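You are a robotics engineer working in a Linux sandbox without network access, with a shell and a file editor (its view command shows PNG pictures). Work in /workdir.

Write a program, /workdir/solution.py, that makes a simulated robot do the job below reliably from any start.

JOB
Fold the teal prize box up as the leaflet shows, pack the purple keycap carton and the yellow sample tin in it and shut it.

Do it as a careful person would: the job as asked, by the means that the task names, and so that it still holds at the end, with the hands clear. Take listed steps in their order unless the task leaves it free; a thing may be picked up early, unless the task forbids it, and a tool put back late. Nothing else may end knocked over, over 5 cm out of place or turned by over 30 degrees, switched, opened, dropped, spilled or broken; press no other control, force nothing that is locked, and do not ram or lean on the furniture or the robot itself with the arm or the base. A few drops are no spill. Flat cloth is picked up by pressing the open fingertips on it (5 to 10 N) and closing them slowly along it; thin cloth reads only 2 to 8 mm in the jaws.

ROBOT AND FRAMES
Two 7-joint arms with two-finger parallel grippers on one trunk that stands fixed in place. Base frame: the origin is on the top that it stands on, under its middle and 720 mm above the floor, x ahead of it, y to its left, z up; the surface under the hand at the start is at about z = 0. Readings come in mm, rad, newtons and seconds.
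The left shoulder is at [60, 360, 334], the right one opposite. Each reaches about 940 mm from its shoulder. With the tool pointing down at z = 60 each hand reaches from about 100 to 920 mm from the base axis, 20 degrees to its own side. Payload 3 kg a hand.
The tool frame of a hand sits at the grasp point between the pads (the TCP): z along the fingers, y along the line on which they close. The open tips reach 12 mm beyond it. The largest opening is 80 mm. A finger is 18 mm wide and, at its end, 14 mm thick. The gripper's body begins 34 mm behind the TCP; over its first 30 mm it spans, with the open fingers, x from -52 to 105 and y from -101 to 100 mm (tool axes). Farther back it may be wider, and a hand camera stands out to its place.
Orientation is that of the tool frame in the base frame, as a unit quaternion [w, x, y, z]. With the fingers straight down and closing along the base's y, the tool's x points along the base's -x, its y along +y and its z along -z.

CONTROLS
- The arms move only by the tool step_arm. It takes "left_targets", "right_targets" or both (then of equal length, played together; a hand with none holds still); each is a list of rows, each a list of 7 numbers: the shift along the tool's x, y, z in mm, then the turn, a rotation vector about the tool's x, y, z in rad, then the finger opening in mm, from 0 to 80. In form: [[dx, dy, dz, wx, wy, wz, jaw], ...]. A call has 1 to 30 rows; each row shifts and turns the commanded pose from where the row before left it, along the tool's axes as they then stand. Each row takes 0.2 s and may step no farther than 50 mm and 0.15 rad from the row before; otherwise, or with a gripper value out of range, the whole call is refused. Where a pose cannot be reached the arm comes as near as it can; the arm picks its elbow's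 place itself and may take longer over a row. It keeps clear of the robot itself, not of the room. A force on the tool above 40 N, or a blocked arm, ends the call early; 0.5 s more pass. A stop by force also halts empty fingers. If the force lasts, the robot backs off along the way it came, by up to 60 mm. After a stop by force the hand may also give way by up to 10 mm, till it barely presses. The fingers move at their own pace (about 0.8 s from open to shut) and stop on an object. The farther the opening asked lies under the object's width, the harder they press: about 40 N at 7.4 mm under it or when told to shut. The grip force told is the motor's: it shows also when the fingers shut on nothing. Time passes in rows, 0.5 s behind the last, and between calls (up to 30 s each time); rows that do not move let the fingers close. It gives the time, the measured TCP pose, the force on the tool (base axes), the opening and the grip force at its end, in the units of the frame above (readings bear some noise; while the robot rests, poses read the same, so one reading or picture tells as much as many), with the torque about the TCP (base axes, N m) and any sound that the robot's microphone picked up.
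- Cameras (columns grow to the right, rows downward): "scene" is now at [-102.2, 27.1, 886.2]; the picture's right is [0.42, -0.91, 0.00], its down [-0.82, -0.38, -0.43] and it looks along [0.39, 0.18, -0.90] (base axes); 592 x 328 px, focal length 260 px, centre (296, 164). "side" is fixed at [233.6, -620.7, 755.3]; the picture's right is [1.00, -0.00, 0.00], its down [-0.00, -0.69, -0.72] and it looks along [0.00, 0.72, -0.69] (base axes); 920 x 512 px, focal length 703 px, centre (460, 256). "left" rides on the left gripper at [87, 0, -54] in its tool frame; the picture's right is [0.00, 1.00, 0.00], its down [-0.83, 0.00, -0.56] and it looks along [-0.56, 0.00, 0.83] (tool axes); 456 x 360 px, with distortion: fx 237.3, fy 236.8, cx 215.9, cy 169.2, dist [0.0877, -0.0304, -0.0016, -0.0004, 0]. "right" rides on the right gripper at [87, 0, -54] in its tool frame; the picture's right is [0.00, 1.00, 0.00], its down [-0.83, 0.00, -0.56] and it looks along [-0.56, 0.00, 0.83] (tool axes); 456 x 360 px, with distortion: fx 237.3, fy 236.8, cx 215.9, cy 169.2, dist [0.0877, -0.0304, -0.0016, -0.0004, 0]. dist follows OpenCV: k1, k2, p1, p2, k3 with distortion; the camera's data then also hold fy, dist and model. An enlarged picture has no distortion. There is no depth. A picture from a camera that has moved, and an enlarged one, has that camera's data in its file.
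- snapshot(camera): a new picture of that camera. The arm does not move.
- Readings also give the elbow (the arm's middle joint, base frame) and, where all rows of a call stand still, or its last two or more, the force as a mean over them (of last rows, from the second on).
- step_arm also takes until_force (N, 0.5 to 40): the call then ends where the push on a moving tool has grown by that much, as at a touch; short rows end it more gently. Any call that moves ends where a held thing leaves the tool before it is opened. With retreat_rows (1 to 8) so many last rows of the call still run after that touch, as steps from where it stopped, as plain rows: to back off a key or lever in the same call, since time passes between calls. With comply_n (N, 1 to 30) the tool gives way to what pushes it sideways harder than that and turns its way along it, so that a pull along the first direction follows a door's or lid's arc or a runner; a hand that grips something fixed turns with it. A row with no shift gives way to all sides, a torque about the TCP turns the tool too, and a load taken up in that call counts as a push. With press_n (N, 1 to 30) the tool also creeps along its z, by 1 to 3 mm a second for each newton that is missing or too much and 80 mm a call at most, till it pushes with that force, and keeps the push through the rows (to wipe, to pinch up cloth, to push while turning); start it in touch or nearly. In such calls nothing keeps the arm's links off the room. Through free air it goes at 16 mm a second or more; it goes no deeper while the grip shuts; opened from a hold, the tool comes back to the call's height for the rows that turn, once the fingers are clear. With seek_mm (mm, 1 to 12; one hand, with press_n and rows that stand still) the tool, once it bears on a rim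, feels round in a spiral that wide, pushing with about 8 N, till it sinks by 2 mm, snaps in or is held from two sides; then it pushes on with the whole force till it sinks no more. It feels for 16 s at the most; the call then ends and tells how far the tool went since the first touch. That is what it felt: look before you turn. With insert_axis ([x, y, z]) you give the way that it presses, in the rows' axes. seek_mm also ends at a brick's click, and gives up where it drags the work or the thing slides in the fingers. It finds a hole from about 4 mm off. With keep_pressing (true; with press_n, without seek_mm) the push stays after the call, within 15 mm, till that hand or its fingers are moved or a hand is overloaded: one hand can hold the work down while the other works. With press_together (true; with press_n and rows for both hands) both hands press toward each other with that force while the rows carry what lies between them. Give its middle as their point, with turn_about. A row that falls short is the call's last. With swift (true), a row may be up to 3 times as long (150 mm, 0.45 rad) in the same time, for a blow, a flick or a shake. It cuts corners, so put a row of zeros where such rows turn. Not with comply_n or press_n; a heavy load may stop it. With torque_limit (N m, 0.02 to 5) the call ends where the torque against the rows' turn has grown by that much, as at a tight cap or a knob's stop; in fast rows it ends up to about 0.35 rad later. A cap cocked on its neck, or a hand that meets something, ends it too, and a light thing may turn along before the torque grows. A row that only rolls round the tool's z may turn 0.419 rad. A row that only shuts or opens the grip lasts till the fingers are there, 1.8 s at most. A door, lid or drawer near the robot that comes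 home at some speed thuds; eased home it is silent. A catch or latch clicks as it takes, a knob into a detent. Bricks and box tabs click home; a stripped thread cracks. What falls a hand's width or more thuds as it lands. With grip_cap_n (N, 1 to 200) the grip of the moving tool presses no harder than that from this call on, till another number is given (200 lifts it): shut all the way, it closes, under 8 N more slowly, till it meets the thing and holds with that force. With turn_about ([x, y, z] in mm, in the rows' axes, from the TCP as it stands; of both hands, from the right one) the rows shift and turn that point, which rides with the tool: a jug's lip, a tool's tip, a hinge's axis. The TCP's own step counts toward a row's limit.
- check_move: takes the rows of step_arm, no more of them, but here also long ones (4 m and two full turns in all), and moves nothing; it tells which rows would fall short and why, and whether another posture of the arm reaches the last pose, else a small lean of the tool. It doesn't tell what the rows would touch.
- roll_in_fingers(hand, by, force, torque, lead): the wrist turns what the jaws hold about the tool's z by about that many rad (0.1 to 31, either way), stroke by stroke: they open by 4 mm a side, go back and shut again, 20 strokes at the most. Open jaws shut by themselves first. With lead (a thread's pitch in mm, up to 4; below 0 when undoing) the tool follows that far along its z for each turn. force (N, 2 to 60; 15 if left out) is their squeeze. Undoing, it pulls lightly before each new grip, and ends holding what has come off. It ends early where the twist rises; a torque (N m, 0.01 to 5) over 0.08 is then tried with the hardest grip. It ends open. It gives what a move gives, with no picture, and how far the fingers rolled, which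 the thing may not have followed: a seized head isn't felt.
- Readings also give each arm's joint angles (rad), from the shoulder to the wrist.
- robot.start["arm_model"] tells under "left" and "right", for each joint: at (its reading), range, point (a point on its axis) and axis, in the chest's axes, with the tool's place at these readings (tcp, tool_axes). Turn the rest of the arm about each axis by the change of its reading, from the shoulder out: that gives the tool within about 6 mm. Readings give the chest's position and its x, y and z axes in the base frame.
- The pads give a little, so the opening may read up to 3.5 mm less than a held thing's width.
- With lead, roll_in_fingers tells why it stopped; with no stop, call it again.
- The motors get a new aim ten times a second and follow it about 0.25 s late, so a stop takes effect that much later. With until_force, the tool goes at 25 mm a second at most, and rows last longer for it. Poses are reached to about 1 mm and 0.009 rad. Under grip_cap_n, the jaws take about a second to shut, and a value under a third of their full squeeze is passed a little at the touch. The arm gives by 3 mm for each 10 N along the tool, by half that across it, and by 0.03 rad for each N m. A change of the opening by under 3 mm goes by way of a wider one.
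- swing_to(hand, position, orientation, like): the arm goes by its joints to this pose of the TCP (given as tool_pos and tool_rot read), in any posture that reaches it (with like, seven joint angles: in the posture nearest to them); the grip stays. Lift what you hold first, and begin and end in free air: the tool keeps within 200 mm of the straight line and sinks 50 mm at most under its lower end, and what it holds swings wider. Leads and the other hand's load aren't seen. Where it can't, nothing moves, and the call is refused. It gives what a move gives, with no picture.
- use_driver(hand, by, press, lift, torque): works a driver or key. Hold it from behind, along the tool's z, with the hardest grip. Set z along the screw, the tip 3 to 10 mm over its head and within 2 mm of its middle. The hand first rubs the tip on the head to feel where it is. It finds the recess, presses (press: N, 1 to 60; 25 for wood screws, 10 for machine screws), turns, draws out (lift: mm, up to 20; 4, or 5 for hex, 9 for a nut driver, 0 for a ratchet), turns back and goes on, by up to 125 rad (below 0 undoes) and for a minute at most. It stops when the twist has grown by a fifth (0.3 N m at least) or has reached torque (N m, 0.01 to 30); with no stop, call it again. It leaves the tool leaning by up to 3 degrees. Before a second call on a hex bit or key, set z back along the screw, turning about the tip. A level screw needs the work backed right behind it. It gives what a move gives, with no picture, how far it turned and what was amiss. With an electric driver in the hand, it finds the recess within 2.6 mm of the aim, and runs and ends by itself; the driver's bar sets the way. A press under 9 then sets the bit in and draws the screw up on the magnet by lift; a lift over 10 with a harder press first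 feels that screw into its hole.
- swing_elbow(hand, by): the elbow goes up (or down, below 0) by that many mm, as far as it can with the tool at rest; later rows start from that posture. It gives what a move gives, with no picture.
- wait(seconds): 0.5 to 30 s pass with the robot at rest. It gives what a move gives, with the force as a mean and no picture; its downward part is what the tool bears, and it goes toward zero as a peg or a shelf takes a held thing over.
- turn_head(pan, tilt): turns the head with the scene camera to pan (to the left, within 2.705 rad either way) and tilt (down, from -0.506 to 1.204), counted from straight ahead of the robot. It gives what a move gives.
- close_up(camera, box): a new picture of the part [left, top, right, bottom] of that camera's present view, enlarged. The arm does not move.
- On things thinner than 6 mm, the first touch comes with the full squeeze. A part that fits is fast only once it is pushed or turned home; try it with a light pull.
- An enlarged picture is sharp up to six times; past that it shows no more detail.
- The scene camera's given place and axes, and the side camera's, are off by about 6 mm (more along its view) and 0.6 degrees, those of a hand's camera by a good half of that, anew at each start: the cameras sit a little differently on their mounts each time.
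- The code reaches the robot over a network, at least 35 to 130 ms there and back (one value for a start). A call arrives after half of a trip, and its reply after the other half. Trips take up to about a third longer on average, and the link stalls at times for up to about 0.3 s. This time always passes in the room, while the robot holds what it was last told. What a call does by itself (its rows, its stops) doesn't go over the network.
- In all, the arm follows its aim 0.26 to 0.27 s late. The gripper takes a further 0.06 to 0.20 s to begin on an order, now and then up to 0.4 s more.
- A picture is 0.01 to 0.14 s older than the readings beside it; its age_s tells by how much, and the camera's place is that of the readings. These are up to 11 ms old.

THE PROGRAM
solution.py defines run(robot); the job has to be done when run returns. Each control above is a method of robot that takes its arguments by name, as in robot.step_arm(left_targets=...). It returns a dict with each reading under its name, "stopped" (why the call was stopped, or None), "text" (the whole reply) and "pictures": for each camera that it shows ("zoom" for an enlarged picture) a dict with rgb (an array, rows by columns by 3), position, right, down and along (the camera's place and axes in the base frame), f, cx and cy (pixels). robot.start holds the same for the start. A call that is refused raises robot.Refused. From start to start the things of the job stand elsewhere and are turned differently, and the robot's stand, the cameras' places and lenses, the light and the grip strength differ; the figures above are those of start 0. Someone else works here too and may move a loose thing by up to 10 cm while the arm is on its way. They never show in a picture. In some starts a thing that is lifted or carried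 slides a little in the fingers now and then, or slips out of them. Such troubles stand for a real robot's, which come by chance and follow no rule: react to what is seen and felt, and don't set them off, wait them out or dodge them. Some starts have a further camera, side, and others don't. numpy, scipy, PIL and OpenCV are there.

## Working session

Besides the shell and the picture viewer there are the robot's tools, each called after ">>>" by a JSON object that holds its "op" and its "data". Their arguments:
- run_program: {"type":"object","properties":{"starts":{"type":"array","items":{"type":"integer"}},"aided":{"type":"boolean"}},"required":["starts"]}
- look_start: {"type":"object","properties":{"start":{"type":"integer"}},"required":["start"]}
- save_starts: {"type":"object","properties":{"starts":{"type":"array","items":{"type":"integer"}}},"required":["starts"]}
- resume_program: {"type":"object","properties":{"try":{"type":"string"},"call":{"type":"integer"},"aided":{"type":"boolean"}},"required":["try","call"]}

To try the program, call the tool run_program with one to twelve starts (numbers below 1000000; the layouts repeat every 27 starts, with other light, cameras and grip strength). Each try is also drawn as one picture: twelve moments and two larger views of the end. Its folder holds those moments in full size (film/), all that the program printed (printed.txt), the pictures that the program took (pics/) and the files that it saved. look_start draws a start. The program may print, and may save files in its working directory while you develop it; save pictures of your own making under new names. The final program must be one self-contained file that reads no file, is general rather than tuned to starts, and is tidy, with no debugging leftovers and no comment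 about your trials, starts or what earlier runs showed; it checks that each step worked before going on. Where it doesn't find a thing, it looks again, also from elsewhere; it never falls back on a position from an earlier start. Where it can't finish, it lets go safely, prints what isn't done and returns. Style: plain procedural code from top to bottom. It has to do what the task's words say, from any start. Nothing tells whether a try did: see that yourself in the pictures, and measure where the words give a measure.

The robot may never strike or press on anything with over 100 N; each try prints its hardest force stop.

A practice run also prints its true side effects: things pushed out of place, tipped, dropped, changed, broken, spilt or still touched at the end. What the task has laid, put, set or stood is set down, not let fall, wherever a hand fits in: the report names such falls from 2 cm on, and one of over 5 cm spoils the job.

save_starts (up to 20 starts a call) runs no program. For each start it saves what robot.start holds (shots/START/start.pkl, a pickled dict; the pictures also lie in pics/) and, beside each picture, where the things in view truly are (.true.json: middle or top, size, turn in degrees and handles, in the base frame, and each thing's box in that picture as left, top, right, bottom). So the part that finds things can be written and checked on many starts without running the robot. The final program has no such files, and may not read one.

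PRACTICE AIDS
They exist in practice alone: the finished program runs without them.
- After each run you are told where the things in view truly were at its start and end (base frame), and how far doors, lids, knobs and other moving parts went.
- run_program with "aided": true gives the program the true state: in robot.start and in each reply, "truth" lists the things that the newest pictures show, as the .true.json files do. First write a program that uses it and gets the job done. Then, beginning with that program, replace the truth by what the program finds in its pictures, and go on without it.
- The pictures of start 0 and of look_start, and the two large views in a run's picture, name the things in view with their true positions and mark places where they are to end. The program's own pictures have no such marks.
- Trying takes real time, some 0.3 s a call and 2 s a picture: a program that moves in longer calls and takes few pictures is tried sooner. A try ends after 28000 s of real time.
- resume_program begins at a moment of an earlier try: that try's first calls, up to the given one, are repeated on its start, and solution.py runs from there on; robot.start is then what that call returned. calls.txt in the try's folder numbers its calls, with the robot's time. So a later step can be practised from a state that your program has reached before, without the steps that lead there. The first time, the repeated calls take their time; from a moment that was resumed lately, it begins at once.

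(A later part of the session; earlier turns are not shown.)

```bash
cd /workdir && cat src/f_do.py
```

```text
# ---------------------------------------------------------------- working on the box

def at(point):
    return placed(state['pose'], point)


def toward(direction):
    return pose_axes(state['pose']) @ direction


def touch(hand, shift, force=2.):
    """Move slowly until something is felt; returns where the tool then is."""
    if not move(hand, [aim(hand)[0] + shift], step=0.8, until_force=force):
        raise Trouble('the %s hand felt nothing where it should have' % hand)
    return tool_pose(hand)[0]


def take_places(plan):
    """Bring the hands over their work, and hold the card down with the holding one."""
    goals = {role['hand']: role['q'][0] for role in sorted(plan.values(), key=lambda role: -np.abs(role['q'][0] - HOME)[:2].sum())}
    travel({hand: HOME for hand in HANDS if hand not in goals} | goals)
    for role in plan.values():
        move(role['hand'], [on_box(*role['keys'][0])], role.get('jaw', 0))
    check_box(goals)
    if 'holder' not in plan:
        return
    holder = plan['holder']
    hand, (p, R) = holder['hand'], on_box(*holder['keys'][1])
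    if holder.get('pinch'):
        pinch(hand, p, R)
    else:
        if holder['arc']:
            move(hand, list(at(np.array(holder['arc']))) + [p + 8 * UP] * 2 + [p + 4 * UP])
            ang('rocked')  #D
        else:
            lower(hand, p + 4 * UP, R)
        touch(hand, -11 * UP, 4)
    stay(hand, 6, press_n=holder.get('press', 26), insert_axis=(-R[2]).tolist(), keep_pressing=True)


def pinch(hand, p, R):
    """Take a standing panel firmly between the fingers."""
    move(hand, [(p - depth * R[:, 2], R) for depth in (36, 24)])
    settle(hand)
    move(hand, [p - depth * R[:, 2] for depth in (10, 3, 0, 0)])
    move(hand, [p] * 5, 0)
    ang('pinched')  #D
    if not 1.2 < reading(hand, 'opening') < 13:
        raise Trouble('the %s hand did not get hold of the card' % hand)


def leave_places(plan):
    for name in ('worker', 'holder')[:len(plan)]:
        role = plan[name]
        hand = role['hand']
        if role.get('pinch'):
            move(hand, [aim(hand)[0]] * 2, 30)
        if role.get('arc'):
            move(hand, list(at(np.array(role['arc'][::-1]))))
        rise(hand, role['keys'][0][0][2])
        move(hand, [on_box(*role['keys'][0])])


def back_off(first=None):
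    """After a mishap, let go of the card and lift the hands clear, beginning with the one named."""
    state['aim'] = {hand: tool_pose(hand) for hand in HANDS}
    for hand in sorted(HANDS, key=lambda hand: hand != first):
        height = hover_over(state['bends'])
        if aim(hand)[0][2] < height - 10:
            try:
                if hand in free_hands() and 1 < reading(hand, 'opening') < 40:
                    stay(hand, 2, jaw=44)
                rise(hand, height)
            except Trouble:
                move(hand, [aim(hand)[0] - 30 * aim(hand)[1][:, 2]])


def feel_edge(hand, p, R, out):
    """From p beside the card, feel for its edge just over the table. Returns the tool's place there."""
    lower(hand, p + 3 * UP, R)
    p = p + 1.2 * UP
    move(hand, [p + UP, p, p - out])
    felt = touch(hand, -16 * out + UP * np.clip(p[2] - tool_pose(hand)[0][2], -0.5, 1))
    return aim(hand)[0] + UP * np.clip(TIP + 0.9 - felt[2], -1, 0.5)


def lever_up(role, rest):
    """Squeeze a panel by its edge, lead that up and let it spring back. Returns by how much the edge was felt off its place."""
    hand, part, out = role['hand'], role['part'], toward(role['out'])
    p, R = on_box(*role['keys'][1])

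    def edge_at(angle, squeeze):
        return toward(turned(part['axis'], angle) @ ((part['reach'] - squeeze) * part['out'] - 1.5 * UP))

    for attempt in range(3):
        start = feel_edge(hand, p + 2 * attempt * out, R, out) - edge_at(rest, 0)
        error = out * ((start + edge_at(0, 0) - p) @ out + 6)
        log('    edge error', error @ out)  #D
        move(hand, [start + edge_at(rest, squeeze) for squeeze in (2, 4.5, 6.5, 6.5)])
        move(hand, [start + edge_at(angle, np.interp(angle, [0, 20, 50], [6.5, 8.5, 6.5]))
                    for angle in rest + (50 - rest) * np.linspace(0.1, 1, 11) ** 1.4])
        ang('lifted')  #D
        if reading(hand, 'contact_force') @ out > 2.5:
            move(hand, [start + edge_at(angle, (angle - 50) / 4.7) for angle in np.linspace(50, 22, 6)] + [start + edge_at(22, -9)])
            ang('rest')  #D
            return error
        rest = max(rest, 4)
    raise Trouble('the fingers slip off the edge')


def fold_flat(plan):
    """Raise a flat panel, get the fingers behind it, and push it over far enough for it to stay up."""
    role = plan['worker']
    hand, part, peak, leaning = role['hand'], role['part'], role['peak'], role['keys'][3][1]
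    rest, error = state['bends'].get(role['name'], 0.), 0.

    def behind(angle, gap=0.):
        lap = np.interp(angle, [22, 60, 125, 170], [8, 15, 15, 6])
        p, R = on_box(against(part, angle, leaning, lap) + gap * part['out'], leaning)
        return p + error, R

    if rest < 25:
        rest, error = 22., lever_up(role, max(rest - 4, 0))
    else:
        lower(hand, *behind(rest, 16))
    move(hand, [behind(rest, 7), behind(rest, 2)], step=8)
    move(hand, [behind(angle, -1) for angle in np.arange(rest, 70, 4)] + [
        behind(angle) for angle in (*np.arange(max(rest, 74), peak - 18, 6), *np.linspace(peak - 15, peak, 6))])
    ang('peak')  #D
    note(state['robot'].wait(seconds=7))
    rest = 0.65 * (peak - 16) - 12
    move(hand, [behind(angle) for angle in np.linspace(peak, rest, 7)] + [behind(rest, 8)])
    move(hand, [(aim(hand)[0] + 40 * UP, on_box(*role['keys'][1])[1])])
    ang('done')  #D


def best_grip(way):
    """The hand, grip and posture that take the box farthest along a row of poses."""
    options = grips(state['bends'])
    best = (-99., None)
    for hand in free_hands():
        found = ways(hand, options, way[:1], 80).get(0)
        if found is None:
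            continue
        other = chain(OTHER[hand], HOME)[2]
        p, R = (np.array([options[i]['keys'][1][k] for i in found['choice']]) for k in (0, 1))
        spots = np.array([options[i]['spot'] for i in found['choice']])
        q, room = found['q'][:, 1], np.minimum(found['room'], ball_gap(found['balls'], other).min(-1) - 4).clip(None, ROOMY)
        for count, pose in enumerate(way[1:], 2):
            q = follow(hand, q, placed(pose, p), pose_axes(pose) @ R)
            free, balls = freedom(hand, q)
            room = np.min([room, free, ball_gap(balls, other) - 4, lookup(state['table'], placed(pose, spots)) - 20], 0)
            lifted = freedom(hand, follow(hand, q, placed(pose, p) + 70 * UP, pose_axes(pose) @ R))[0]
            score = 40 * count / len(way) + 10 * (count == len(way)) + np.minimum(room, lifted) - found['cost'] / 2
            score[np.minimum(room, lifted) < 3] = -99
            i = score.argmax()
            if score[i] > best[0]:
                best = score[i], dict(options[found['choice'][i]], hand=hand, q=found['q'][i], way=way[:count])
    if best[1] is None:
        raise Trouble('no hand can take hold of the box to slide it')
    return best[1]


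def slide(way):
    """Slide the box some way along a row of poses, by a standing panel or, while it is flat, by pressing on it."""
    flat = is_flat()
    role = best_grip(way[:6] if flat else way)
    hand, way, (p, R) = role['hand'], role['way'], role['keys'][1]
    log('SLIDE', hand, role.get('name', role['spot']), len(way), way[-1] * [1, 1, 57.3])  #D
    travel({OTHER[hand]: HOME, hand: role['q'][0]})
    move(hand, [on_box(*role['keys'][0])], role.get('jaw', 40))
    check_box([hand])
    if flat:
        lower(hand, *on_box(p + 4 * UP, R))
        touch(hand, -11 * UP)
        press = {'press_n': 15, 'insert_axis': (-R[2]).tolist()}
        stay(hand, 3, **press)
        for pose in way[1:]:
            move(hand, [(np.append(placed(pose, p)[:2], aim(hand)[0][2]), pose_axes(pose) @ R)], step=4, turn=0.03, **press)
            state['pose'] = pose
        lag = np.clip(np.degrees(way[-1, 2] - way[0, 2]), -5, 5)
        move(hand, [(aim(hand)[0], turned(UP, lag) @ aim(hand)[1])], turn=0.03, **press)
    else:
        pinch(hand, *on_box(p, R))
        poses = [(placed(pose, p + 2 * UP), pose_axes(pose) @ R) for pose in (state['pose'], *way[1:])]
        try:
            move(hand, poses + [poses[-1][0] - 2 * UP] * 2, step=25, turn=0.1)
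        finally:
            axes = aim(hand)[1] @ R.T
            state['pose'] = np.append((aim(hand)[0] - axes @ p)[:2], np.arctan2(axes[1, 0], axes[0, 0]))
        move(hand, [aim(hand)[0]] * 3, 30)
    rise(hand)
    ang('let go')  #D


def fold_ear(plan):
    """Take an ear loosely between the fingers and swing it round its crease, far enough for it to stay."""
    role = plan['worker']
    hand = role['hand']

    def arc(start, end):
        return [on_box(*on_ear(role['name'], angle, role['facing'])) for angle in np.linspace(start, end, int(abs(end - start) / 7) + 2)]

    p, R = arc(0, 0)[0]
    lower(hand, p, R)
    stay(hand, 3)
    move(hand, [p] * 4, 5.5)
    ang('forked')  #D
    move(hand, arc(0, 148))
    note(state['robot'].wait(seconds=5))
    ang('peak')  #D
    move(hand, arc(148, 86))
    move(hand, [aim(hand)[0]] * 2, 22)
    ang('done')  #D


def tip_tray(plan):
    """Tip the tray onto a wall and set it down again, which leaves that wall raised."""
    role = plan['worker']
    hand, (p, R) = role['hand'], role['keys'][1]
    pinch(hand, *on_box(p, R))
    way = [on_box(*tipped(role['name'], p, R, angle)) for angle in np.linspace(0, role['peak'], 20)]
    move(hand, way)
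    ang('tipped')  #D
    move(hand, way[:8:-1])
    if 'holder' in plan:
        rise(plan['holder']['hand'])
    move(hand, way[8::-1])
    ang('back')  #D
    stay(hand, 2, jaw=30)
    ang('done')  #D


def roll_front(plan):
    """Roll the front wall, its top and the inner wall over the ears, then pinch, press and smooth them till the tabs click."""
    role = plan['worker']
    hand, R = role['hand'], on_box(*role['keys'][1])[1]
    arc = [pusher(np.array([0, -55 + 37 * np.cos(a), 57 - 37 * np.sin(a)])) for a in np.radians(np.arange(0, 53, 4))]
    way = list(at(np.array([*role['way'], *arc, *np.linspace(arc[-1], pusher(np.array([0, -35., 12])), 6)]) + role['shift']))
    lower(hand, way[0], R)
    move(hand, [way[0] + k * (way[1] - way[0]) for k in (0.3, 0.6)])
    for k in range(len(way) - 30, len(way), SPLIT):  #D
        move(hand, way[1 if k == len(way) - 30 else k:k + SPLIT])  #D
        ang(k)  #D
    way = way[-1:] * 2  #D
    move(hand, way[1:])

    def astride(jaw):
        return at(np.array([0, -77.5 + jaw / 2, 12 + TIP]) + role['shift'])

    for jaw in (44, 26):
        move(hand, [astride(jaw)] * 3, jaw)
    clicks = state['clicks']
    for attempt in range(4):
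        move(hand, [astride(14)] * 6, 0)
        ang('pinched')  #D
        move(hand, [astride(10)] * 5, 8)
        ang('light')  #D
        stay(hand, 12, press_n=28)
        ang('pressed')  #D
        stay(hand, 3, jaw=26)
        move(hand, [np.append(astride(jaw)[:2], aim(hand)[0][2]) for jaw in np.repeat([10, 17, 23, 27], 4)], press_n=26)
        ang('smoothed')  #D
        move(hand, [aim(hand)[0] + 14 * UP] * 3)
        settle(hand)
        ang('done')  #D
        if state['clicks'] > clicks:
            return
        move(hand, [astride(26)] * 2, step=4)
    raise Trouble('the tabs do not click')


def free_hands():
    return [hand for hand in HANDS if not state['held'] or state['held']['hand'] != hand]


def holds_prize(hand):
    return 36 < reading(hand, 'opening') < 58


def pick_up(name, role):
    """Look at a prize from above, feel for what it lies on, and lift it."""
    hand, pose = role['hand'], state['prizes'][name]
    travel({OTHER[hand]: HOME, hand: role['q'][0]})
    (above, R), (p, _) = role['keys']
    views = []
    for higher in (0, 50):
        move(hand, [(placed(pose, above + higher * UP), pose_axes(pose) @ R)], role['jaw'])
        views.append(picture(hand))
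        seen = find_prize(views, name, cells_within(pose, (90, 90)))
        trace_prize(name, seen, views)  #D
        if seen is not None:
            break
    else:
        raise Trouble('the %s is not where it was' % name)
    seen[2] = pose[2] + wrapped(2 * (seen[2] - pose[2])) / 2
    if pose_distance(seen * [1, 1, 0.4], pose * [1, 1, 0.4]) > 30:
        raise Trouble('the %s has been moved' % name)
    p, R = placed(seen, p), pose_axes(seen) @ R
    lower(hand, p, R)
    if touch(hand, -18 * UP, 3)[2] > p[2] - 1.5:
        raise Trouble('the fingers are not beside the %s' % name)
    move(hand, [aim(hand)[0] + GRIP_HEIGHT * UP])
    stay(hand, 1, jaw=0)
    ang('gripped')  #D
    if not holds_prize(hand):
        stay(hand, 1, jaw=role['jaw'])
        raise Trouble('the %s hand did not get hold of the %s' % (hand, name))
    state['held'] = dict(role, name=name, origin=(p, R))
    move(hand, [aim(hand)[0] + 8 * UP, np.append(p[:2], above[2])], step=15)
    if not holds_prize(hand):
        raise Trouble('the %s slipped out of the fingers' % name)


def set_down(hand, p, R):
    """Lower the held prize till it rests on something near this pose, and let go."""
    if not holds_prize(hand):
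        raise Trouble('the prize slipped out of the fingers')
    move(hand, [(p + 70 * UP, R)])
    move(hand, [p + 26 * UP], step=10)
    touch(hand, -36 * UP, 4)
    ang('set down %.1f' % (aim(hand)[0][2] - p[2]))  #D
    state['held'] = None
    stay(hand, 2, jaw=reading(hand, 'opening') + 8)


def put_in(plan):
    set_down(plan['worker']['hand'], *on_box(*plan['worker']['keys'][1]))


def shut_lid(plan):
    """Push the lid over from behind, back the box up, steer the flap in from the front, and press the lid home."""
    rear, front = plan['worker']['hand'], plan['holder']['hand']
    R = plan['worker']['keys'][-1][1]
    holding, S = plan['holder']['keys'][1]
    raised, flap, across = state['bends']['back wall'], state['bends']['lid flap'], holding[0] * U

    def behind(total, gap=0.):
        back = np.interp(total, [raised, 85, 115], [raised, 77, 89])
        return at(on_lid(back, total - back, R, np.interp(total, [60, 100], [10, 30])) + gap * V)

    def thumb(lid, flap, down):
        return at(on_flap(lid, flap, S, down) + across)

    def lid_to(angle):
        move(rear, [at(astride_lid(angle, R))], step=2.5)
        ang('lid %d' % angle)  #D

    move(rear, [behind(raised, 25) + 30 * UP, behind(raised - 4, 14), behind(raised, 6)], step=20)
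    move(rear, [behind(total) for total in np.linspace(raised, 120, 25)])
    ang(120)  #D
    move(rear, [at(astride_lid(36, R))], LID_JAW, step=8)
    ang(36)  #D
    lid_to(46)
    move(front, [at(holding + [0, -14, 9]), at(holding + [0, -55, 12]), at(holding + [0, -55, 65])])
    settle(front)
    ang('off')  #D
    lid_to(63)
    move(front, [thumb(63, flap - 4, 26) - depth * toward(S[:, 2]) for depth in (22, 12, 6, 0)])
    for k in range(3):
        move(front, [thumb(63, angle, 26) for angle in np.linspace(flap, 104, 15)[5 * k:5 * k + 5]])
        ang('bent')  #D
    for lid, angle, down in ((67, 107, 32), (71, 106, 28), (76, 104, 26), (82, 100, 17)):
        move(front, [thumb(min(lid - 4, 76), angle, down)], step=3)
        ang('thumb')  #D
        lid_to(lid)
    move(front, [aim(front)[0] + toward(np.array(shift, float)) for shift in ((0, -4, 0), (0, -9, 1), (0, -25, 5), (0, -25, 45))])
    ang('let go')  #D
    lid_to(87)
    lid_to(92)
    top = at(tip_at(across + [0, -42, 57], S))
    move(front, [top + 40 * UP, top + 32 * UP])
    move(front, [top + 12 * UP], step=3)
    ang('half')  #D
    move(front, [top - 14 * UP], step=1.5, until_force=14)
    ang('down')  #D
    note(state['robot'].wait(seconds=6))
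    ang('pressed')  #D
    move(front, [aim(front)[0] + 15 * UP, aim(front)[0] + 50 * UP])
    ang('up')  #D
    move(rear, [aim(rear)[0] + 5 * UP] * 4)
    ang('lifted')  #D
    move(rear, [aim(rear)[0] + toward(V) * shift + UP * shift for shift in (3, 8, 25)])
    ang('clear')  #D
```

```bash
cd /workdir && cat src/g_run.py src/b_box.py src/c_move.py; cat fake.py
```

```text
# ---------------------------------------------------------------- the job

SIDES = ['left side', 'right side']
EARS = ['left front ear', 'right front ear', 'left back ear', 'right back ear']
WINGS = ['left lid wing', 'right lid wing']
STAGES = [SIDES, EARS, ['front wall'], ['inner wall'], ['back wall'], WINGS + ['lid flap'], *[[name] for name in PRIZES], ['lid']]
ENOUGH = {**dict.fromkeys(SIDES, 62), **dict.fromkeys(EARS, 62), **dict.fromkeys(WINGS, 82),
          'front wall': 14, 'inner wall': 88, 'back wall': 12, 'lid flap': 42, 'lid': 86}


def is_done(name):
    return name not in state['prizes'] if name in PRIZES else state['bends'].get(name, 0) >= ENOUGH[name]


def step_for(name):
    """What a step asks of the hands, the function that does it, and the folding angles that it may end at, the expected first."""
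    bends = state['bends']

    def angles(expected):
        return [{name: angle} for angle in (expected, *np.arange(0., expected + 5, 4))]

    if name in PRIZES:
        return dict(put_step(name), act=put_in, outcomes=[{}])
    if name in EARS:
        return dict(ear_step(name, bends), act=fold_ear, outcomes=angles(85))
    if name == 'front wall':
        return dict(tip_step(name, 52, [(48, 25), (48, 12), (48, 38), (20, 25), (20, 12)], bends), act=tip_tray, outcomes=angles(23))
    if name == 'back wall':
        return dict(tip_step(name, 83, [(-42, 25), (-42, 40), (-10, 28), (-42, 10), (-10, 12), (25, 28), (25, 12)], bends),
                    act=tip_tray, outcomes=angles(21))
    if name == 'inner wall':
        shut = dict.fromkeys(LOCKED, 90.)
        sprung = [{**shut, **bends, 'front wall': front, 'wall top': 0.55 * bend, name: 0.45 * bend}
                  for front in np.arange(10., 90, 8) for bend in np.arange(0., 151, 15)]
        return dict(roll_step(bends), act=roll_front, outcomes=[shut | {name: 80.}, *sprung], latched=[shut])
    if name == 'lid':
        ajar = [{'back wall': back, name: lid, 'lid flap': flap} for back, lid, flap in (
            (89, 93, 85), (88, 84, 85), (88, 76, 85), (85, 65, 60), (75, 55, 60), (60, 50, 60), (45, 25, 60))]
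        return dict(lid_step(bends), act=shut_lid, outcomes=[*ajar, {}])
    peak, rest = (143, 81) if name in SIDES else (168, 94) if name in WINGS else (108, 57)
    return dict(flat_step(name, peak, bends), act=fold_flat, outcomes=angles(rest))


def rate(name, step, poses):
    """Scores and plans for a step at these poses of the box; no panel that it raises may lie under the robot's stand."""
    rim = step.get('raised', rim_points({**state['bends'], name: state['bends'].get(name, 0) + 15}))
    rim = placed(poses, rim[rim[:, 2] > 4])
    free = np.nonzero(np.where(rim[..., 2] > 240, lookup(state['space'], rim) - 35, lookup(state['stand'], rim)).min(-1) > -4)[0]
    found = dict(zip(free, assignments(step, poses[free]))) if len(free) else {}
    return [found.get(i, (-99., None)) for i in range(len(poses))]


def choose_place(steps, shunned):
    """A pose of the grid that is easy to get to and serves these steps well, and the best of their scores there."""
    effort, before, room = pose_graph(state['bends'])
    poses = POSES.reshape(-1, 3)
    price = effort / (50 if is_flat() else 150) + np.clip(20 - room, 0, None) / 3
    for pose in shunned:
        price[pose_distance(poses, pose) < 45] += 8
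    free = np.nonzero((room > 3) & np.isfinite(effort))[0]
    free = free[np.argsort(price[free] / 2 - state['random'].gumbel(size=len(free)))]
    best = (-99., None, -99.)
    for batch in np.split(free, [400, 1000, 2000, 3500, 5000])[:-1]:
        if len(batch) == 0 or best[2] > 14:
            break
        scores = np.array([[score for score, plan in rate(name, step, poses[batch])] for name, step in steps.items()])
        value = scores.max(0) + 4 * (scores > 12).sum(0) - price[batch]
        if value.max() > best[0] and scores[:, value.argmax()].max() > 0:
            best = value.max(), batch[value.argmax()], scores[:, value.argmax()].max()
    if best[1] is None:
        raise Trouble('there is no place where the arms could work on the box')
    log('PLACE', poses[best[1]] * [1, 1, 57.3], 'score %.0f effort %.0f room %.0f free %d' % (best[2], effort[best[1]], room[best[1]], len(free)))  #D
    return best[1:]


def carry_out(name, step, plan):
    """Try a step once, then look at what came of it."""
    clicks = state['clicks']
    try:
        if name in PRIZES and not state['held']:
            pick_up(name, step['pick'])
        take_places(plan)
        step['act'](plan)
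        leave_places(plan)
    except Trouble as why:
        print('%s: %s' % (name, why))
        back_off(plan['worker']['hand'])
    views = [picture(role['hand']) for role in plan.values()]
    views = see_box(state['clicks'] > clicks and step.get('latched') or step['outcomes'], views)
    if state['held'] and not holds_prize(state['held']['hand']):
        state['held'] = None
    if name in PRIZES and not state['held']:
        state['prizes'][name] = pose = see_prize(name, views)
        if (np.abs((pose - state['pose']) * [1, 1, 0] @ pose_axes(state['pose']))[:2] < [75, 60]).all():
            del state['prizes'][name]
        update_map()


def undone():
    """The steps that are still to do, stage by stage."""
    stages = [[name for name in names if not is_done(name)] for names in STAGES]
    return [names for names in stages if names]


def work_through():
    """Do the steps of a stage in whichever order suits. Where the arms cannot get at any of them, slide the box first."""
    tries, goal, wanted, shunned = Counter(), None, 10., []
    for turn in range(100):
        if not undone():
            return
        steps = {name: step_for(name) for name in undone()[0] if tries[name] < 5}
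        if not steps:
            break
        for name, step in steps.items():
            for option in step['worker'] + step.get('holder', []):
                option['cost'] = option.get('cost', 0) + state['random'].normal(0, 3 * min(tries[name], 2))
        rated = {name: rate(name, step, state['pose'][None])[0] for name, step in steps.items()}
        name = max(rated, key=lambda name: rated[name][0])
        score, plan = rated[name]
        score -= 8 * sum(pose_distance(pose, state['pose']) < 45 for pose in shunned[1:])
        if score < wanted and (goal is None or pose_distance(POSES.reshape(-1, 3)[goal], state['pose']) < 15):
            shunned += [] if goal is None else [state['pose']]
            goal, best = choose_place(steps, shunned)
            wanted = min(best - 3, 4 if is_flat() else 12)
        if plan and score >= wanted:
            trace_plan(name, score, plan)  #D
            tries[name] += 1
            carry_out(name, steps[name], plan)
            goal, wanted, shunned = None, 10., [] if is_done(name) else shunned + [state['pose']]
            continue
        try:
            slide(way_to(goal, pose_graph(state['bends'])[1]))
        except Trouble as why:
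            print('sliding the box: %s' % why)
            back_off()
            shunned.append(POSES.reshape(-1, 3)[goal])
            goal = None
        see_box()
    raise Trouble('a step would not work')


def give_up():
    """Put back a prize that is still in the hand, and get the arms out of the way."""
    back_off()
    held = state['held']
    if held:
        travel({OTHER[held['hand']]: HOME, held['hand']: held['q'][0]})
        set_down(held['hand'], *held['origin'])
        rise(held['hand'])
    park()


def run(robot):
    state.update(robot=robot, random=np.random.default_rng(0), clicks=0, held=None, pose=np.zeros(3), bends={},
                 prizes=dict.fromkeys(PRIZES), heights=np.zeros(SHAPE[:2]), mounts=np.zeros((3, 6)), whites=np.ones((3, 3), 'f4'))
    note(robot.start)
    state['aim'] = {hand: tool_pose(hand) for hand in HANDS}
    state['jaw'] = dict.fromkeys(HANDS, 80.)
    state['passed'], state['refused'] = ({hand: [] for hand in HANDS} for _ in range(2))
    try:
        survey()
        work_through()
        print('The box is folded, packed and shut.')
    except Trouble as why:
        print('Not finished, since %s. Not done: %s.' % (why, ', '.join(sum(undone(), []))))
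        try:
            give_up()
        except Trouble as why:
            print('The arms could not be put away, since %s.' % why)


# ---------------------------------------------------------------- the box
# Box axes: u across, v toward the lid, from the middle of the floor. A pose is x, y and the direction of u.

def whole(half):
    return half + [(-u, v) for u, v in half[::-1]]


def panel(parent, outward, crease, outline):
    outline = np.array([(u, v, 0.) for u, v in outline])
    outward = np.array([*outward, 0.])
    rim = [np.linspace(a, b, int(np.linalg.norm(b - a) / 14) + 2)[:-1] for a, b in zip(outline, np.roll(outline, -1, 0))]
    along = np.cross(outward, UP)
    middle = ((outline @ along).max() + (outline @ along).min()) / 2
    return {'parent': parent, 'out': outward, 'axis': along, 'hinge': outward * crease + along * middle + 1.5 * UP,
            'reach': (outline @ outward).max() - crease, 'outline': outline + 1.5 * UP,
            'rim': np.concatenate(rim) + 1.5 * UP}


PANELS = {
    'floor': panel(None, (0, 1), 0, whole([(89.5, -76.5), (89.5, 76.5)])),
    'front wall': panel('floor', (0, -1), 76.5, whole([(89, -129.5), (89, -76.5)])),
    'wall top': panel('front wall', (0, -1), 129.5, whole([(86, -136.3), (86, -129.5)])),
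    'inner wall': panel('wall top', (0, -1), 136.3, whole([(83, -185), (86, -136.3)])),
    'back wall': panel('floor', (0, 1), 76.5, whole([(89, 76.5), (89, 129.6)])),
    'lid': panel('back wall', (0, 1), 129.6, whole([(85, 129.6), (85, 272.7)])),
    'lid flap': panel('lid', (0, 1), 272.7, whole([(80, 272.7), (68, 316)]))}
for sign, word in ((1, 'right'), (-1, 'left')):
    PANELS[word + ' side'] = panel('floor', (sign, 0), 89.5, [
        (sign * u, v) for u, v in ((89.5, -73), (142.5, -73), (142.5, 73), (89.5, 73))])
    PANELS[word + ' lid wing'] = panel('lid', (sign, 0), 85, [
        (sign * u, v) for u, v in ((85, 135), (100, 143), (117, 161), (128.5, 185), (128.5, 247), (85, 264))])
    for end, place in ((-1, ' front ear'), (1, ' back ear')):
        PANELS[word + place] = panel(word + ' side', (0, end), 73, [
            (sign * u, end * v) for u, v in ((92, 73), (139.5, 73), (139.5, 112), (130, 131.5), (92, 131.5))])
LOCKED = ['front wall', 'wall top', 'inner wall', 'left side', 'right side', 'left front ear', 'right front ear']


def panel_frames(bends):
    """For each panel, the turn and shift that take it from the flat sheet to its place under these folding angles."""
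    frames = {'floor': (np.eye(3), np.zeros(3))}
    for name, part in PANELS.items():
        if part['parent']:
            R, t = frames[part['parent']]
            F = turned(part['axis'], bends.get(name, 0.))
            frames[name] = R @ F, t + R @ (part['hinge'] - F @ part['hinge'])
    return frames


def rim_points(bends, without=()):
    return np.concatenate([PANELS[name]['rim'] @ R.T + t for name, (R, t) in panel_frames(bends).items()
                           if name not in without])


def pose_axes(pose):
    pose = np.asarray(pose)
    return spin(np.broadcast_to(np.eye(3), pose.shape[:-1] + (3, 3)), pose[..., 2], True)


def placed(pose, points):
    """Points in box axes, put into the base frame for one pose or for many."""
    pose = np.asarray(pose)
    moved = np.reshape(points, (-1, 3)) @ pose_axes(pose).swapaxes(-1, -2) + (pose * [1, 1, 0])[..., None, :]
    return moved.reshape(pose.shape[:-1] + np.shape(points))


def on_box(p, R):
    """A tool pose in box axes, put into the base frame."""
    return placed(state['pose'], p), pose_axes(state['pose']) @ R


# ---------------------------------------------------------------- moving

def note(reply):
    state['reply'] = reply
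    state['clicks'] += reply['text'].count('click')
    return reply


def reading(hand, name):
    return np.array(state['reply'][hand + '_' + name], float)


def tool_pose(hand):
    return reading(hand, 'tool_pos'), Rotation.from_quat(np.roll(reading(hand, 'tool_rot'), -1)).as_matrix()


def aim(hand):
    return state['aim'][hand]


def stepped(poses, step, turn):
    """Fill in a list of tool poses so that no step is longer than given."""
    path = [poses[0]]
    for (p0, R0), (p1, R1) in zip(poses, poses[1:]):
        twist = Rotation.from_matrix(R0.T @ R1).as_rotvec()
        count = int(max(np.linalg.norm(p1 - p0) / step, np.linalg.norm(twist) / turn) + 0.999) or 1
        path += [(p0 + (p1 - p0) * k, R0 @ Rotation.from_rotvec(twist * k).as_matrix())
                 for k in np.arange(1, count + 1) / count]
    return path


def move(hand, way, jaw=None, step=40., turn=0.13, **manner):
    """Move through positions or poses (position, axes). Returns True if a touch ended the move; fails on other stops."""
    poses = [aim(hand)]
    for goal in way:
        poses.append(goal if isinstance(goal, tuple) else (goal, poses[-1][1]))
    path = stepped(poses, step, turn)
    if jaw is not None:
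        state['jaw'][hand] = float(jaw)
    while len(path) > 1:
        part = path[:31]
        rows = [[*(R0.T @ (p1 - p0)).tolist(), *Rotation.from_matrix(R0.T @ R1).as_rotvec().tolist(), state['jaw'][hand]]
                for (p0, R0), (p1, R1) in zip(part, part[1:])]
        reply = note(state['robot'].step_arm(**{hand + '_targets': rows}, **manner))
        why = str(reply['stopped'] or '')
        row = int((re.findall(r'row (\d+)', why) or [len(rows)])[0])
        seen = state['aim'][hand] = tool_pose(hand)
        if 'left the tool' in why:
            path = stepped([seen] + (path[row + 1:] or path[-1:]), step, turn)
        elif 'until_force' in manner and 'line' in why:
            (p0, R), (p1, _) = part[row - 1:row + 1]
            line = (p1 - p0) / max(np.linalg.norm(p1 - p0), 1e-6)
            state['aim'][hand] = p0 + line * ((seen[0] - p0) @ line), R
            trace_move(hand, aim(hand)[0], reply)  #D
            return True
        elif 'until_force' in manner and 'passed its limit' in why:
            trace_move(hand, seen[0], reply)  #D
            return True
        elif why or 'out of reach' in reply['text']:
            trace_move(hand, seen[0], reply)  #D
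            raise Trouble('the %s hand was stopped or fell short' % hand)
        else:
            p, R = part[-1]
            state['aim'][hand] = np.append(p[:2], seen[0][2]) if 'press_n' in manner else p, R
            path = path[30:]
        trace_move(hand, aim(hand)[0], reply)  #D
    return False


def stay(hand, rows, **manner):
    move(hand, [aim(hand)[0]] * rows, **manner)


def settle(hand):
    """In free air the hand is where it was told to be; take that up again if the count has drifted."""
    p, R = tool_pose(hand)
    if np.linalg.norm(p - aim(hand)[0]) > 1.6:
        state['aim'][hand] = p, aim(hand)[1]


def lower(hand, p, R, jaw=None):
    """Come down onto a pose from above, slowing down toward the end."""
    move(hand, [(p + 32 * UP, R), p + 20 * UP], jaw)
    settle(hand)
    move(hand, [p + 10 * UP, p + 3 * UP, p])


def rise(hand, height=None):
    """Lift the hand straight up. The first step is long enough to take any pressure off at once."""
    p = aim(hand)[0]
    top = np.append(p[:2], max(HOVER if height is None else height, p[2] + 30))
    move(hand, [p + 25 * UP, top])
    settle(hand)
    if aim(hand)[0][2] < top[2] - 4:
        move(hand, [top])


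def swing(hand, q):
    """Go to a posture by the joints. Returns False if the robot refuses."""
    robot = state['robot']
    p, R = chain(hand, q)[:2]
    try:
        reply = note(robot.swing_to(hand=hand, position=p.tolist(), like=q.tolist(),
                                    orientation=np.roll(Rotation.from_matrix(R).as_quat(), 1).tolist()))
    except robot.Refused as why:  #D
        log('  REFUSED swing', hand, q.round(2).tolist(), joints(OTHER[hand]).tolist(), why)  #D
        state['refused'][hand].append(q)  #D
        return False  #D
    except robot.Refused:
        state['refused'][hand].append(q)
        return False
    state['aim'][hand] = p, R
    state['passed'][hand].append(q)
    trace_swing(hand, q, reply)  #D
    if reply['stopped'] or np.linalg.norm(tool_pose(hand)[0] - p) > 6:
        state['aim'][hand] = tool_pose(hand)
        raise Trouble('the %s arm did not get to its place' % hand)
    return True
import sys, os, pickle, time, builtins
os.makedirs('/workdir/tmp/fake', exist_ok=True); os.chdir('/workdir/tmp/fake')
src = open(os.environ.get('SOL', '/workdir/solution.py')).read()
ROOMS = pickle.load(open('/workdir/tmp/rooms.pkl', 'rb'))
def one(s, seed=0):
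    G = {}
    exec(src.replace("reading(hand, 'contact_force') @ out > 2.5", 'True').replace("'log.txt'", f"'log{s}.txt'").replace("'full.txt'", "'/dev/null'").replace('default_rng(0)', f'default_rng({seed})'), G)
    np, state, chain, follow, Rotation = G['np'], G['state'], G['chain'], G['follow'], G['Rotation']
    events = []; rng = np.random.default_rng(seed); worst = {'slack': 99, 'around': 99, 'arms': 99}
    class Robot:
        class Refused(Exception): pass
        def __init__(s):
            s.q = {h: G['HOME'].copy() for h in G['HANDS']}; s.jaw = {h: 80. for h in s.q}; s.t = 0; s.calls = 0; s.thick = {h: 3 for h in s.q}; s.start = s.reply()
        def reply(s, stopped=None, text=''):
            s.calls += 1; r = {'t': s.t, 'stopped': stopped, 'text': text}
            for h, q in s.q.items():
                p, R = chain(h, q)[:2]
                r |= {h + '_tool_pos': p, h + '_tool_rot': np.roll(Rotation.from_matrix(R).as_quat(), 1), h + '_joint angles': q, h + '_opening': s.jaw[h], h + '_contact_force': np.zeros(3)}
            return r
        def watch(s, h):
            balls = chain(h, s.q[h])[2]
            now = {'slack': G['slack'](s.q[h]), 'around': (G['lookup'](state['space'], balls[5:]) - G['RADII'][5:]).min(), 'arms': G['ball_gap'](balls, chain(G['OTHER'][h], s.q[G['OTHER'][h]])[2])}
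                if v < -2 and not (k == 'around' and s.thick[h] > 9): events.append(f'!{k}{v:.0f}'); G['log']('EVENT', k, round(v), h, s.q[h].round(2).tolist(), (G['lookup'](state['space'], balls[5:]) - G['RADII'][5:]).argmin() + 5)
        def step_arm(s, left_targets=None, right_targets=None, **m):
            h, rows = ('left', left_targets) if left_targets else ('right', right_targets)
            p, R = chain(h, s.q[h])[:2]; assert len(rows) <= 30
            for i, r in enumerate(rows):
                assert np.linalg.norm(r[:3]) <= 50 and np.linalg.norm(r[3:6]) <= .15 and 0 <= r[6] <= 80, r
                p = p + R @ r[:3]; R = R @ Rotation.from_rotvec(r[3:6]).as_matrix(); s.t += .2
                q0 = s.q[h]
                if np.any(r[:6]): s.q[h] = follow(h, s.q[h], p, R)
                s.jaw[h] = max(r[6], s.thick[h]) if r[6] < 45 else r[6]
                if G['slack'](s.q[h]) < -3 or np.linalg.norm(chain(h, s.q[h])[0] - p) > 3:
                    s.q[h] = np.clip(s.q[h], G['LOW'], G['HIGH']); events.append('!REACH'); G['log']('REACH', h, i, chain(h, s.q[h])[0] - p, q0.round(2).tolist(), s.q[h].round(2).tolist(), np.linalg.svd(chain(h, s.q[h])[3])[1][-1]); return s.reply(text='out of reach')
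                if i % 4 == 3 or i == len(rows) - 1: s.watch(h)
                if 'until_force' in m and i + 1 >= min(len(rows) * (.46 if len(rows) < 28 else .9), 28): return s.reply(f'row {i + 1} line')
            s.t += .6; return s.reply(text='click' if m.get('press_n') == 28 else '')
        def swing_to(s, hand, position, like, orientation):
            q0 = s.q[hand]
            for q in np.linspace(q0, like, 6): s.q[hand] = q; s.watch(hand)
            s.t += 2.5; return s.reply()
        def wait(s, seconds): s.t += seconds; return s.reply()
    robot = Robot(); room = pickle.loads(pickle.dumps(ROOMS[s]))
    def survey(): state.update(room); G['update_map']()
    def see_box(outcomes=({},), views=()):
        G['park'](); ok = not state.pop('trouble', False)
        state['bends'] = state['bends'] | (outcomes[0] if ok else {}); state['ok'] = ok
        state['pose'] = state['pose'] + rng.normal(size=3) * [1, 1, .006] * (6 if G['is_flat']() else 2); return []
    def see_prize(name, views): return state.pop('down', state['prizes'][name])
    def put(plan):
        p, R = G['on_box'](*plan['worker']['keys'][1]); g, A = state['held']['keys'][1]; M = R @ A.T; c = p - M @ g
        state['down'] = np.array([c[0], c[1], np.arctan2(M[1, 0], M[0, 0])])
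    def wrap(name, before=None, after=None):
        f = G[name]
        def g(*a, **k):
            if before: before(*a)
            r = f(*a, **k)
            if after: after(*a)
            return r
        G[name] = g
    G.update(survey=survey, see_box=see_box, see_prize=see_prize, check_box=lambda hands: None, picture=lambda c: None, trace_prize=lambda *a: None,
             find_prize=lambda v, n, w: state['prizes'][n].copy())
    G['print'] = lambda *a: (events.append('<' + ' '.join(map(str, a))[:90] + '>'), G['log'](*a))
    wrap('trace_plan', lambda n, sc, p: events.append(f"{G['short'](n)}{sc:.0f}"))
    wrap('slide', lambda w: events.append('~'), lambda w: events.append('%.0f' % G['pose_distance'](w[0], state['pose'])))
    wrap('back_off', lambda: state.update(trouble=True))
    wrap('pick_up', lambda n, r: (robot.thick.update({r['hand']: 48}), events.append(str(r['hold']))))
    wrap('put_in', put, lambda p: robot.thick.update(left=3, right=3))
    t = time.time(); G['run'](robot)
    out = []
    for e in events:
        if out and e[0] == '!' and out[-1][:4] == e[:4]: out[-1] = max(e, out[-1], key=lambda x: (len(x), x))
        else: out.append(e)
    builtins.print(s, 'sim %d calls %d cpu %d:' % (robot.t, robot.calls, time.time() - t), ' '.join(out).replace('~ ', '~').replace('<The box is folded, packed and shut.>', 'OK'), flush=True)
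if __name__ == '__main__':
    seed = int(os.environ.get('SEED', 0))
    for s in map(int, sys.argv[1:]): one(s, seed)
```

```bash
cd /workdir && sed -i "s/wrap('back_off', lambda: state/wrap('back_off', lambda *a: state/" fake.py && cat tmp/feas20.py tmp/feas21.py tmp/maps2.py && cat src/a_kin.py
```

```text
import sys,time
exec(open('/workdir/tmp/draw.py').read())
LOCK={**dict.fromkeys(LOCKED,90.),'left back ear':84,'right back ear':84,'back wall':21}
CASES=[('left side',{}),('right side',{'left side':80}),('left side',{'right side':80}),('left lid wing',LOCK),('right lid wing',LOCK),('lid flap',LOCK),('left lid wing',LOCK|{'right lid wing':94,'lid flap':57})]
def count(name,step,poses):
    sc=np.array([x for b in np.array_split(poses,len(poses)//1500+1) for x,_ in rate(name,step,b)]); return (sc>3).sum(),(sc>10).sum()
for s in map(int,sys.argv[1:]):
  load(s); state['refused']={h:[] for h in HANDS}; state['passed']={h:[] for h in HANDS}
  out=[]
  for name,b in CASES:
    state['bends']=b
    room=box_room(least_over_grid,b).ravel(); poses=POSES.reshape(-1,3); poses=poses[(room>3)&(poses[:,1]>-200)]
    step=step_for(name); t=time.time(); a=count(name,step,poses); t=time.time()-t
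    out.append(f"{short(name)} {len(poses)}: {a[0]}/{a[1]}"+('' if os.environ.get('Q') else " w%d"%count(name,{k:v for k,v in step.items() if k!='holder'},poses)[0])+f" {t:.0f}s")
  print(s,' | '.join(out))
import sys,time,itertools
exec(open('/workdir/tmp/draw.py').read())
LOCK={**dict.fromkeys(LOCKED,90.),'left back ear':84,'right back ear':84,'back wall':21}
CASES=[('right side',{'left side':80}),('left side',{'right side':80}),('left lid wing',LOCK),('right lid wing',LOCK),('lid flap',LOCK),('left lid wing',LOCK|{'right lid wing':94,'lid flap':57})]
from collections import Counter
def opts(name,bends):
    part=PANELS[name]; out,side=part['out'],part['axis']; middle=part['hinge']*[1,1,0]+(16*V if 'wing' in name else 0)
    depth=middle@out-(PANELS[part['parent']]['outline']@out).min()
    raised=bends.get('back wall',0.)*(part['parent']=='lid'); F,t=panel_frames(bends)[part['parent']]; walls=(rim_points(bends)-t)@F
    O=[]
    for d in (depth-13,depth-40,depth-70):
      for s in (0,30,-30):
        spot=middle-out*d+side*s
        for az in (0,45,-45,90,-90,135,-135,180):
            facing=turned(UP,az)@-out
            for lean in (0,15,30,45,-15,-30,-45):
                if lean*(facing@-out)<-1: continue
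                for roll in (0,18,-18):
                    R=tool(facing,facing*lean)@turned(U,roll); p=tip_at(spot+3*UP,R,0)
                    if body_gap(p,R,walls,0)>2: O.append({'keys':[hovering(p,R,hover_over(bends)),(p,R)],'spot':spot,'jaw':0,'cost':abs(lean)/6+abs(roll)/5+abs(s)/20,'tag':(round(depth-d),s,az,lean,roll)})
    return O
for s in map(int,sys.argv[1:]):
  load(s); state['refused']={h:[] for h in HANDS}; state['passed']={h:[] for h in HANDS}
  out=[]
  for name,b in CASES:
    state['bends']=b
    room=box_room(least_over_grid,b).ravel(); poses=POSES.reshape(-1,3); poses=poses[(room>3)&(poses[:,1]>-200)]
    step=step_for(name); step['holder']=opts(name,b); t=time.time()
    res=[x for bb in np.array_split(poses,len(poses)//300+1) for x in rate(name,step,bb)]; sc=np.array([x for x,_ in res])
    print(s,f"{short(name)} {len(poses)} opts {len(step['holder'])}: {(sc>3).sum()}/{(sc>10).sum()} {time.time()-t:.0f}s",Counter(p['holder']['tag'][2:] for x,p in res if x>3).most_common(5),flush=True)
import sys,re
exec(open('/workdir/tmp/draw.py').read())
SH={''.join(w[0] for w in n.split()).upper():n for n in PANELS}
ims=[]
for s in map(int,sys.argv[1:]):
    load(s); im=canvas(); drawbox(im,state['pose'],{},(255,128,0))
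    plans=[l for l in open(f'/workdir/tmp/fake/log{s}.txt') if l.startswith('PLAN')]
    for l in plans:
        m=re.match(r'PLAN (.*?) (-?\d+) t \S+ \[\s*(\S+)\s+(\S+)\s+(\S+?)\s*\]',l); pose=np.array([float(m[3]),float(m[4]),np.radians(float(m[5]))])
        a,b=px(placed(pose,np.array([[0,0,0],[0,100,0.]]))); cv2.arrowedLine(im,tuple(a.tolist()),tuple(b.tolist()),(0,0,0),1); cv2.putText(im,short(m[1]),tuple(b.tolist()),0,.33,(0,60,0))
    if plans: drawbox(im,pose,{'left side':80,'right side':80},(0,0,0))
    im=im[70:500,60:600]; cv2.putText(im,str(s),(5,20),0,.7,(255,255,255)); ims.append(im)
while len(ims)%2: ims.append(ims[0]*0)
cv2.imwrite('/workdir/tmp/m.png',np.vstack([np.hstack(ims[i:i+2]) for i in range(0,len(ims),2)]))
import re
from collections import Counter

import cv2
import numpy as np
from scipy import ndimage, sparse
from scipy.sparse import csgraph
from scipy.spatial.transform import Rotation

# Lengths are in mm. Folding angles and leans are in degrees, all other angles in radians.

UP = np.array([0., 0., 1.])
HANDS = ('left', 'right')
OTHER = {'left': 'right', 'right': 'left'}
state = {}


class Trouble(Exception):
    """A step did not work."""


def turned(axis, degrees):
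    return Rotation.from_rotvec(np.radians(degrees) * np.asarray(axis, float)).as_matrix()


def wrapped(angle):
    return (angle + np.pi) % (2 * np.pi) - np.pi


# ---------------------------------------------------------------- the arms

MIRROR = {'right': np.array([1., 1., 1.]), 'left': np.array([1., -1., 1.])}
SHOULDER = np.array([60., -360., 334.])
LOW = np.array([-2.862, -1.728, -2.862, 0.105, -2.862, -0.576, -3.648])
HIGH = np.array([2.862, 1.728, 2.862, 3.037, 2.862, 3.124, 2.077])
LINKS = np.array([[0, 0, 0], [0, 0, 0], [82.5, 0, 316], [-82.5, 0, 384], [0, 0, 0], [-88, 0, 107], [0, 0, 100.]])
BALLS = [np.array(link, float) for link in (
    [(0, -70, 0, 62), (0, -15, 0, 62)],
    [(0, 70, 0, 62), (0, 0, 105, 60), (0, 0, 170, 60)],
    [(0, 0, 230, 60), (40, 25, 280, 56), (82, 55, 316, 56)],
    [(0, -55, 0, 56), (-45, -20, 50, 58), (-82, 0, 105, 58)],
    [(0, 0, -220, 57), (0, 35, -165, 48), (0, 70, -110, 40), (0, 82, -58, 40), (0, 80, 0, 50), (0, 30, 0, 50)],
    [(0, -8, 0, 48), (-45, 0, 0, 48), (-86, 0, -36, 47), (-88, 0, 20, 47)],
    [(0, 0, -38, 48), (0, 0, 5, 46), (0, -72, 38, 35), (0, -28, 38, 35), (0, 28, 38, 35), (0, 72, 38, 35),
     (86, 0, 40, 25), (55, 0, 12, 24), (-35, 0, 38, 23), (0, -20, 82, 20), (0, 20, 82, 20), (0, 0, 100, 14)])]
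RADII = np.concatenate([link[:, 3] for link in BALLS])
FIRST_FREE, FIRST_WRIST, FIRST_HAND = 5, 15, 21
WIDE = RADII + 7 * (np.arange(len(RADII)) <= FIRST_HAND)
TIP = 12.2
PAD = np.array([8.6, 14.5])
BODY = np.array([[[-24, -101, -100], [24, 101, -34]], [[-52, -20, -80], [-24, 20, -44]],
                 [[75, -24, -90], [105, 24, -45]], [[24, -20, -110], [75, 20, -70]]], float)


def spin(R, angle, about_z):
    c, s = np.cos(angle)[..., None], np.sin(angle)[..., None]
    x, y, z = R[..., 0], R[..., 1], R[..., 2]
    axes = [c * x + s * y, c * y - s * x, z] if about_z else [c * x - s * z, y, c * z + s * x]
    return np.stack(np.broadcast_arrays(*axes), -1)


def chain(hand, q):
    """Tool position, tool axes, covering balls and Jacobian at joint angles q."""
    m = MIRROR[hand]
    R = np.broadcast_to(np.eye(3), q.shape[:-1] + (3, 3))
    p = np.broadcast_to(SHOULDER, q.shape[:-1] + (3,))
    pivots, axes, balls = [], [], []
    for i in range(7):
        pivots.append(p)
        axes.append(R[..., 1 if i % 2 else 2])
        R = spin(R, q[..., i], i % 2 == 0)
        balls.append(p[..., None, :] + BALLS[i][:, :3] @ R.swapaxes(-1, -2))
        p = p + R @ LINKS[i]
    axes = np.stack(axes, -2) * m
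    lever = (p[..., None, :] - np.stack(pivots, -2)) * m / 1000
    jacobian = np.concatenate([np.cross(axes, lever), axes], -1).swapaxes(-1, -2) * m[1]
    return p * m, R * m * m[:, None], np.concatenate(balls, -2) * m, jacobian


def posture(hand, p, R, twist):
    """Joint angles for a tool pose; twist swings the forearm out of the plane through the shoulder."""
    m = MIRROR[hand]
    R = R * m * m[:, None]
    d = p * m - 207 * R[..., 2] - SHOULDER
    q7 = np.arctan2((d * R[..., 1]).sum(-1), -(d * R[..., 0]).sum(-1)) + twist
    q7 = wrapped(q7 + np.pi / 4) - np.pi / 4
    R6 = spin(R, -q7, True)
    w = np.einsum('...i,...ij->...j', d + 88 * R6[..., 0], R6)
    bend = ((w * w).sum(-1) - 326.59 ** 2 - 392.76 ** 2) / (2 * 326.59 * 392.76)
    q4 = 0.467 + np.arccos(np.clip(bend, -1, 1))
    wx = 82.5 * np.cos(q4) - 316 * np.sin(q4) - 82.5
    wz = 82.5 * np.sin(q4) + 316 * np.cos(q4) + 384
    q5 = np.arcsin(np.clip(-w[..., 1] / wx, -1, 1))
    q6 = (np.arctan2(np.cos(q5) * wx, wz) - np.arctan2(w[..., 0], w[..., 2]) + 2) % (2 * np.pi) - 2
    R3 = spin(spin(spin(R6, -q6, False), -q5, True), -q4, False)
    both = [np.stack([np.arctan2(s * R3[..., 1, 2], s * R3[..., 0, 2]), s * np.arccos(np.clip(R3[..., 2, 2], -1, 1)),
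                      np.arctan2(s * R3[..., 2, 1], -s * R3[..., 2, 0]), q4, q5, q6, q7], -1) for s in (1, -1)]
    wound = [np.abs(q[..., [0, 2]]).max(-1) for q in both]
    q = np.where((wound[0] <= wound[1])[..., None], *both)
    return np.where(((np.abs(bend) < 0.97) & (np.abs(q5) < 1.4))[..., None], q, 9.)


def slack(q):
    """How far the joints are from their ends, as a rough distance at the tool."""
    return 250 * np.minimum(q - LOW, HIGH - q).min(-1)


def follow(hand, q, p, R):
    """Joint angles that the arm takes when it steps from q to a nearby tool pose."""
    for _ in range(3):
        p0, R0, _, jacobian = chain(hand, q)
        E = R @ R0.swapaxes(-1, -2)
        turn = np.stack([E[..., 2, 1] - E[..., 1, 2], E[..., 0, 2] - E[..., 2, 0], E[..., 1, 0] - E[..., 0, 1]], -1) / 2
        error = np.concatenate([(p - p0) / 1000, turn], -1)[..., None]
        back = jacobian.swapaxes(-1, -2)
        q = q + (back @ np.linalg.solve(jacobian @ back + 1e-4 * np.eye(6), error))[..., 0]
    return q


def tool(camera_side, lean=(0, 0, 0)):
    """Fingers down, camera toward camera_side, wrist leaning toward lean by its length in degrees."""
    x = np.asarray(camera_side, float)
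    return turned(np.cross(UP, lean), 1) @ np.column_stack([x, np.cross(-UP, x), -UP])


def tip_at(point, R, jaw=0., toward=None):
    """Tool position that puts the fingertips' lowest part at point, with their middle or their leading edge."""
    corners = np.array([[x * PAD[0], y * (PAD[1] + jaw / 2), TIP] for x in (-1, 1) for y in (-1, 1)]) @ R.T
    offset = np.append(corners.mean(0)[:2], corners[:, 2].min())
    if toward is not None:
        offset = offset + toward * ((corners - offset) @ toward).max()
    return point - offset
```

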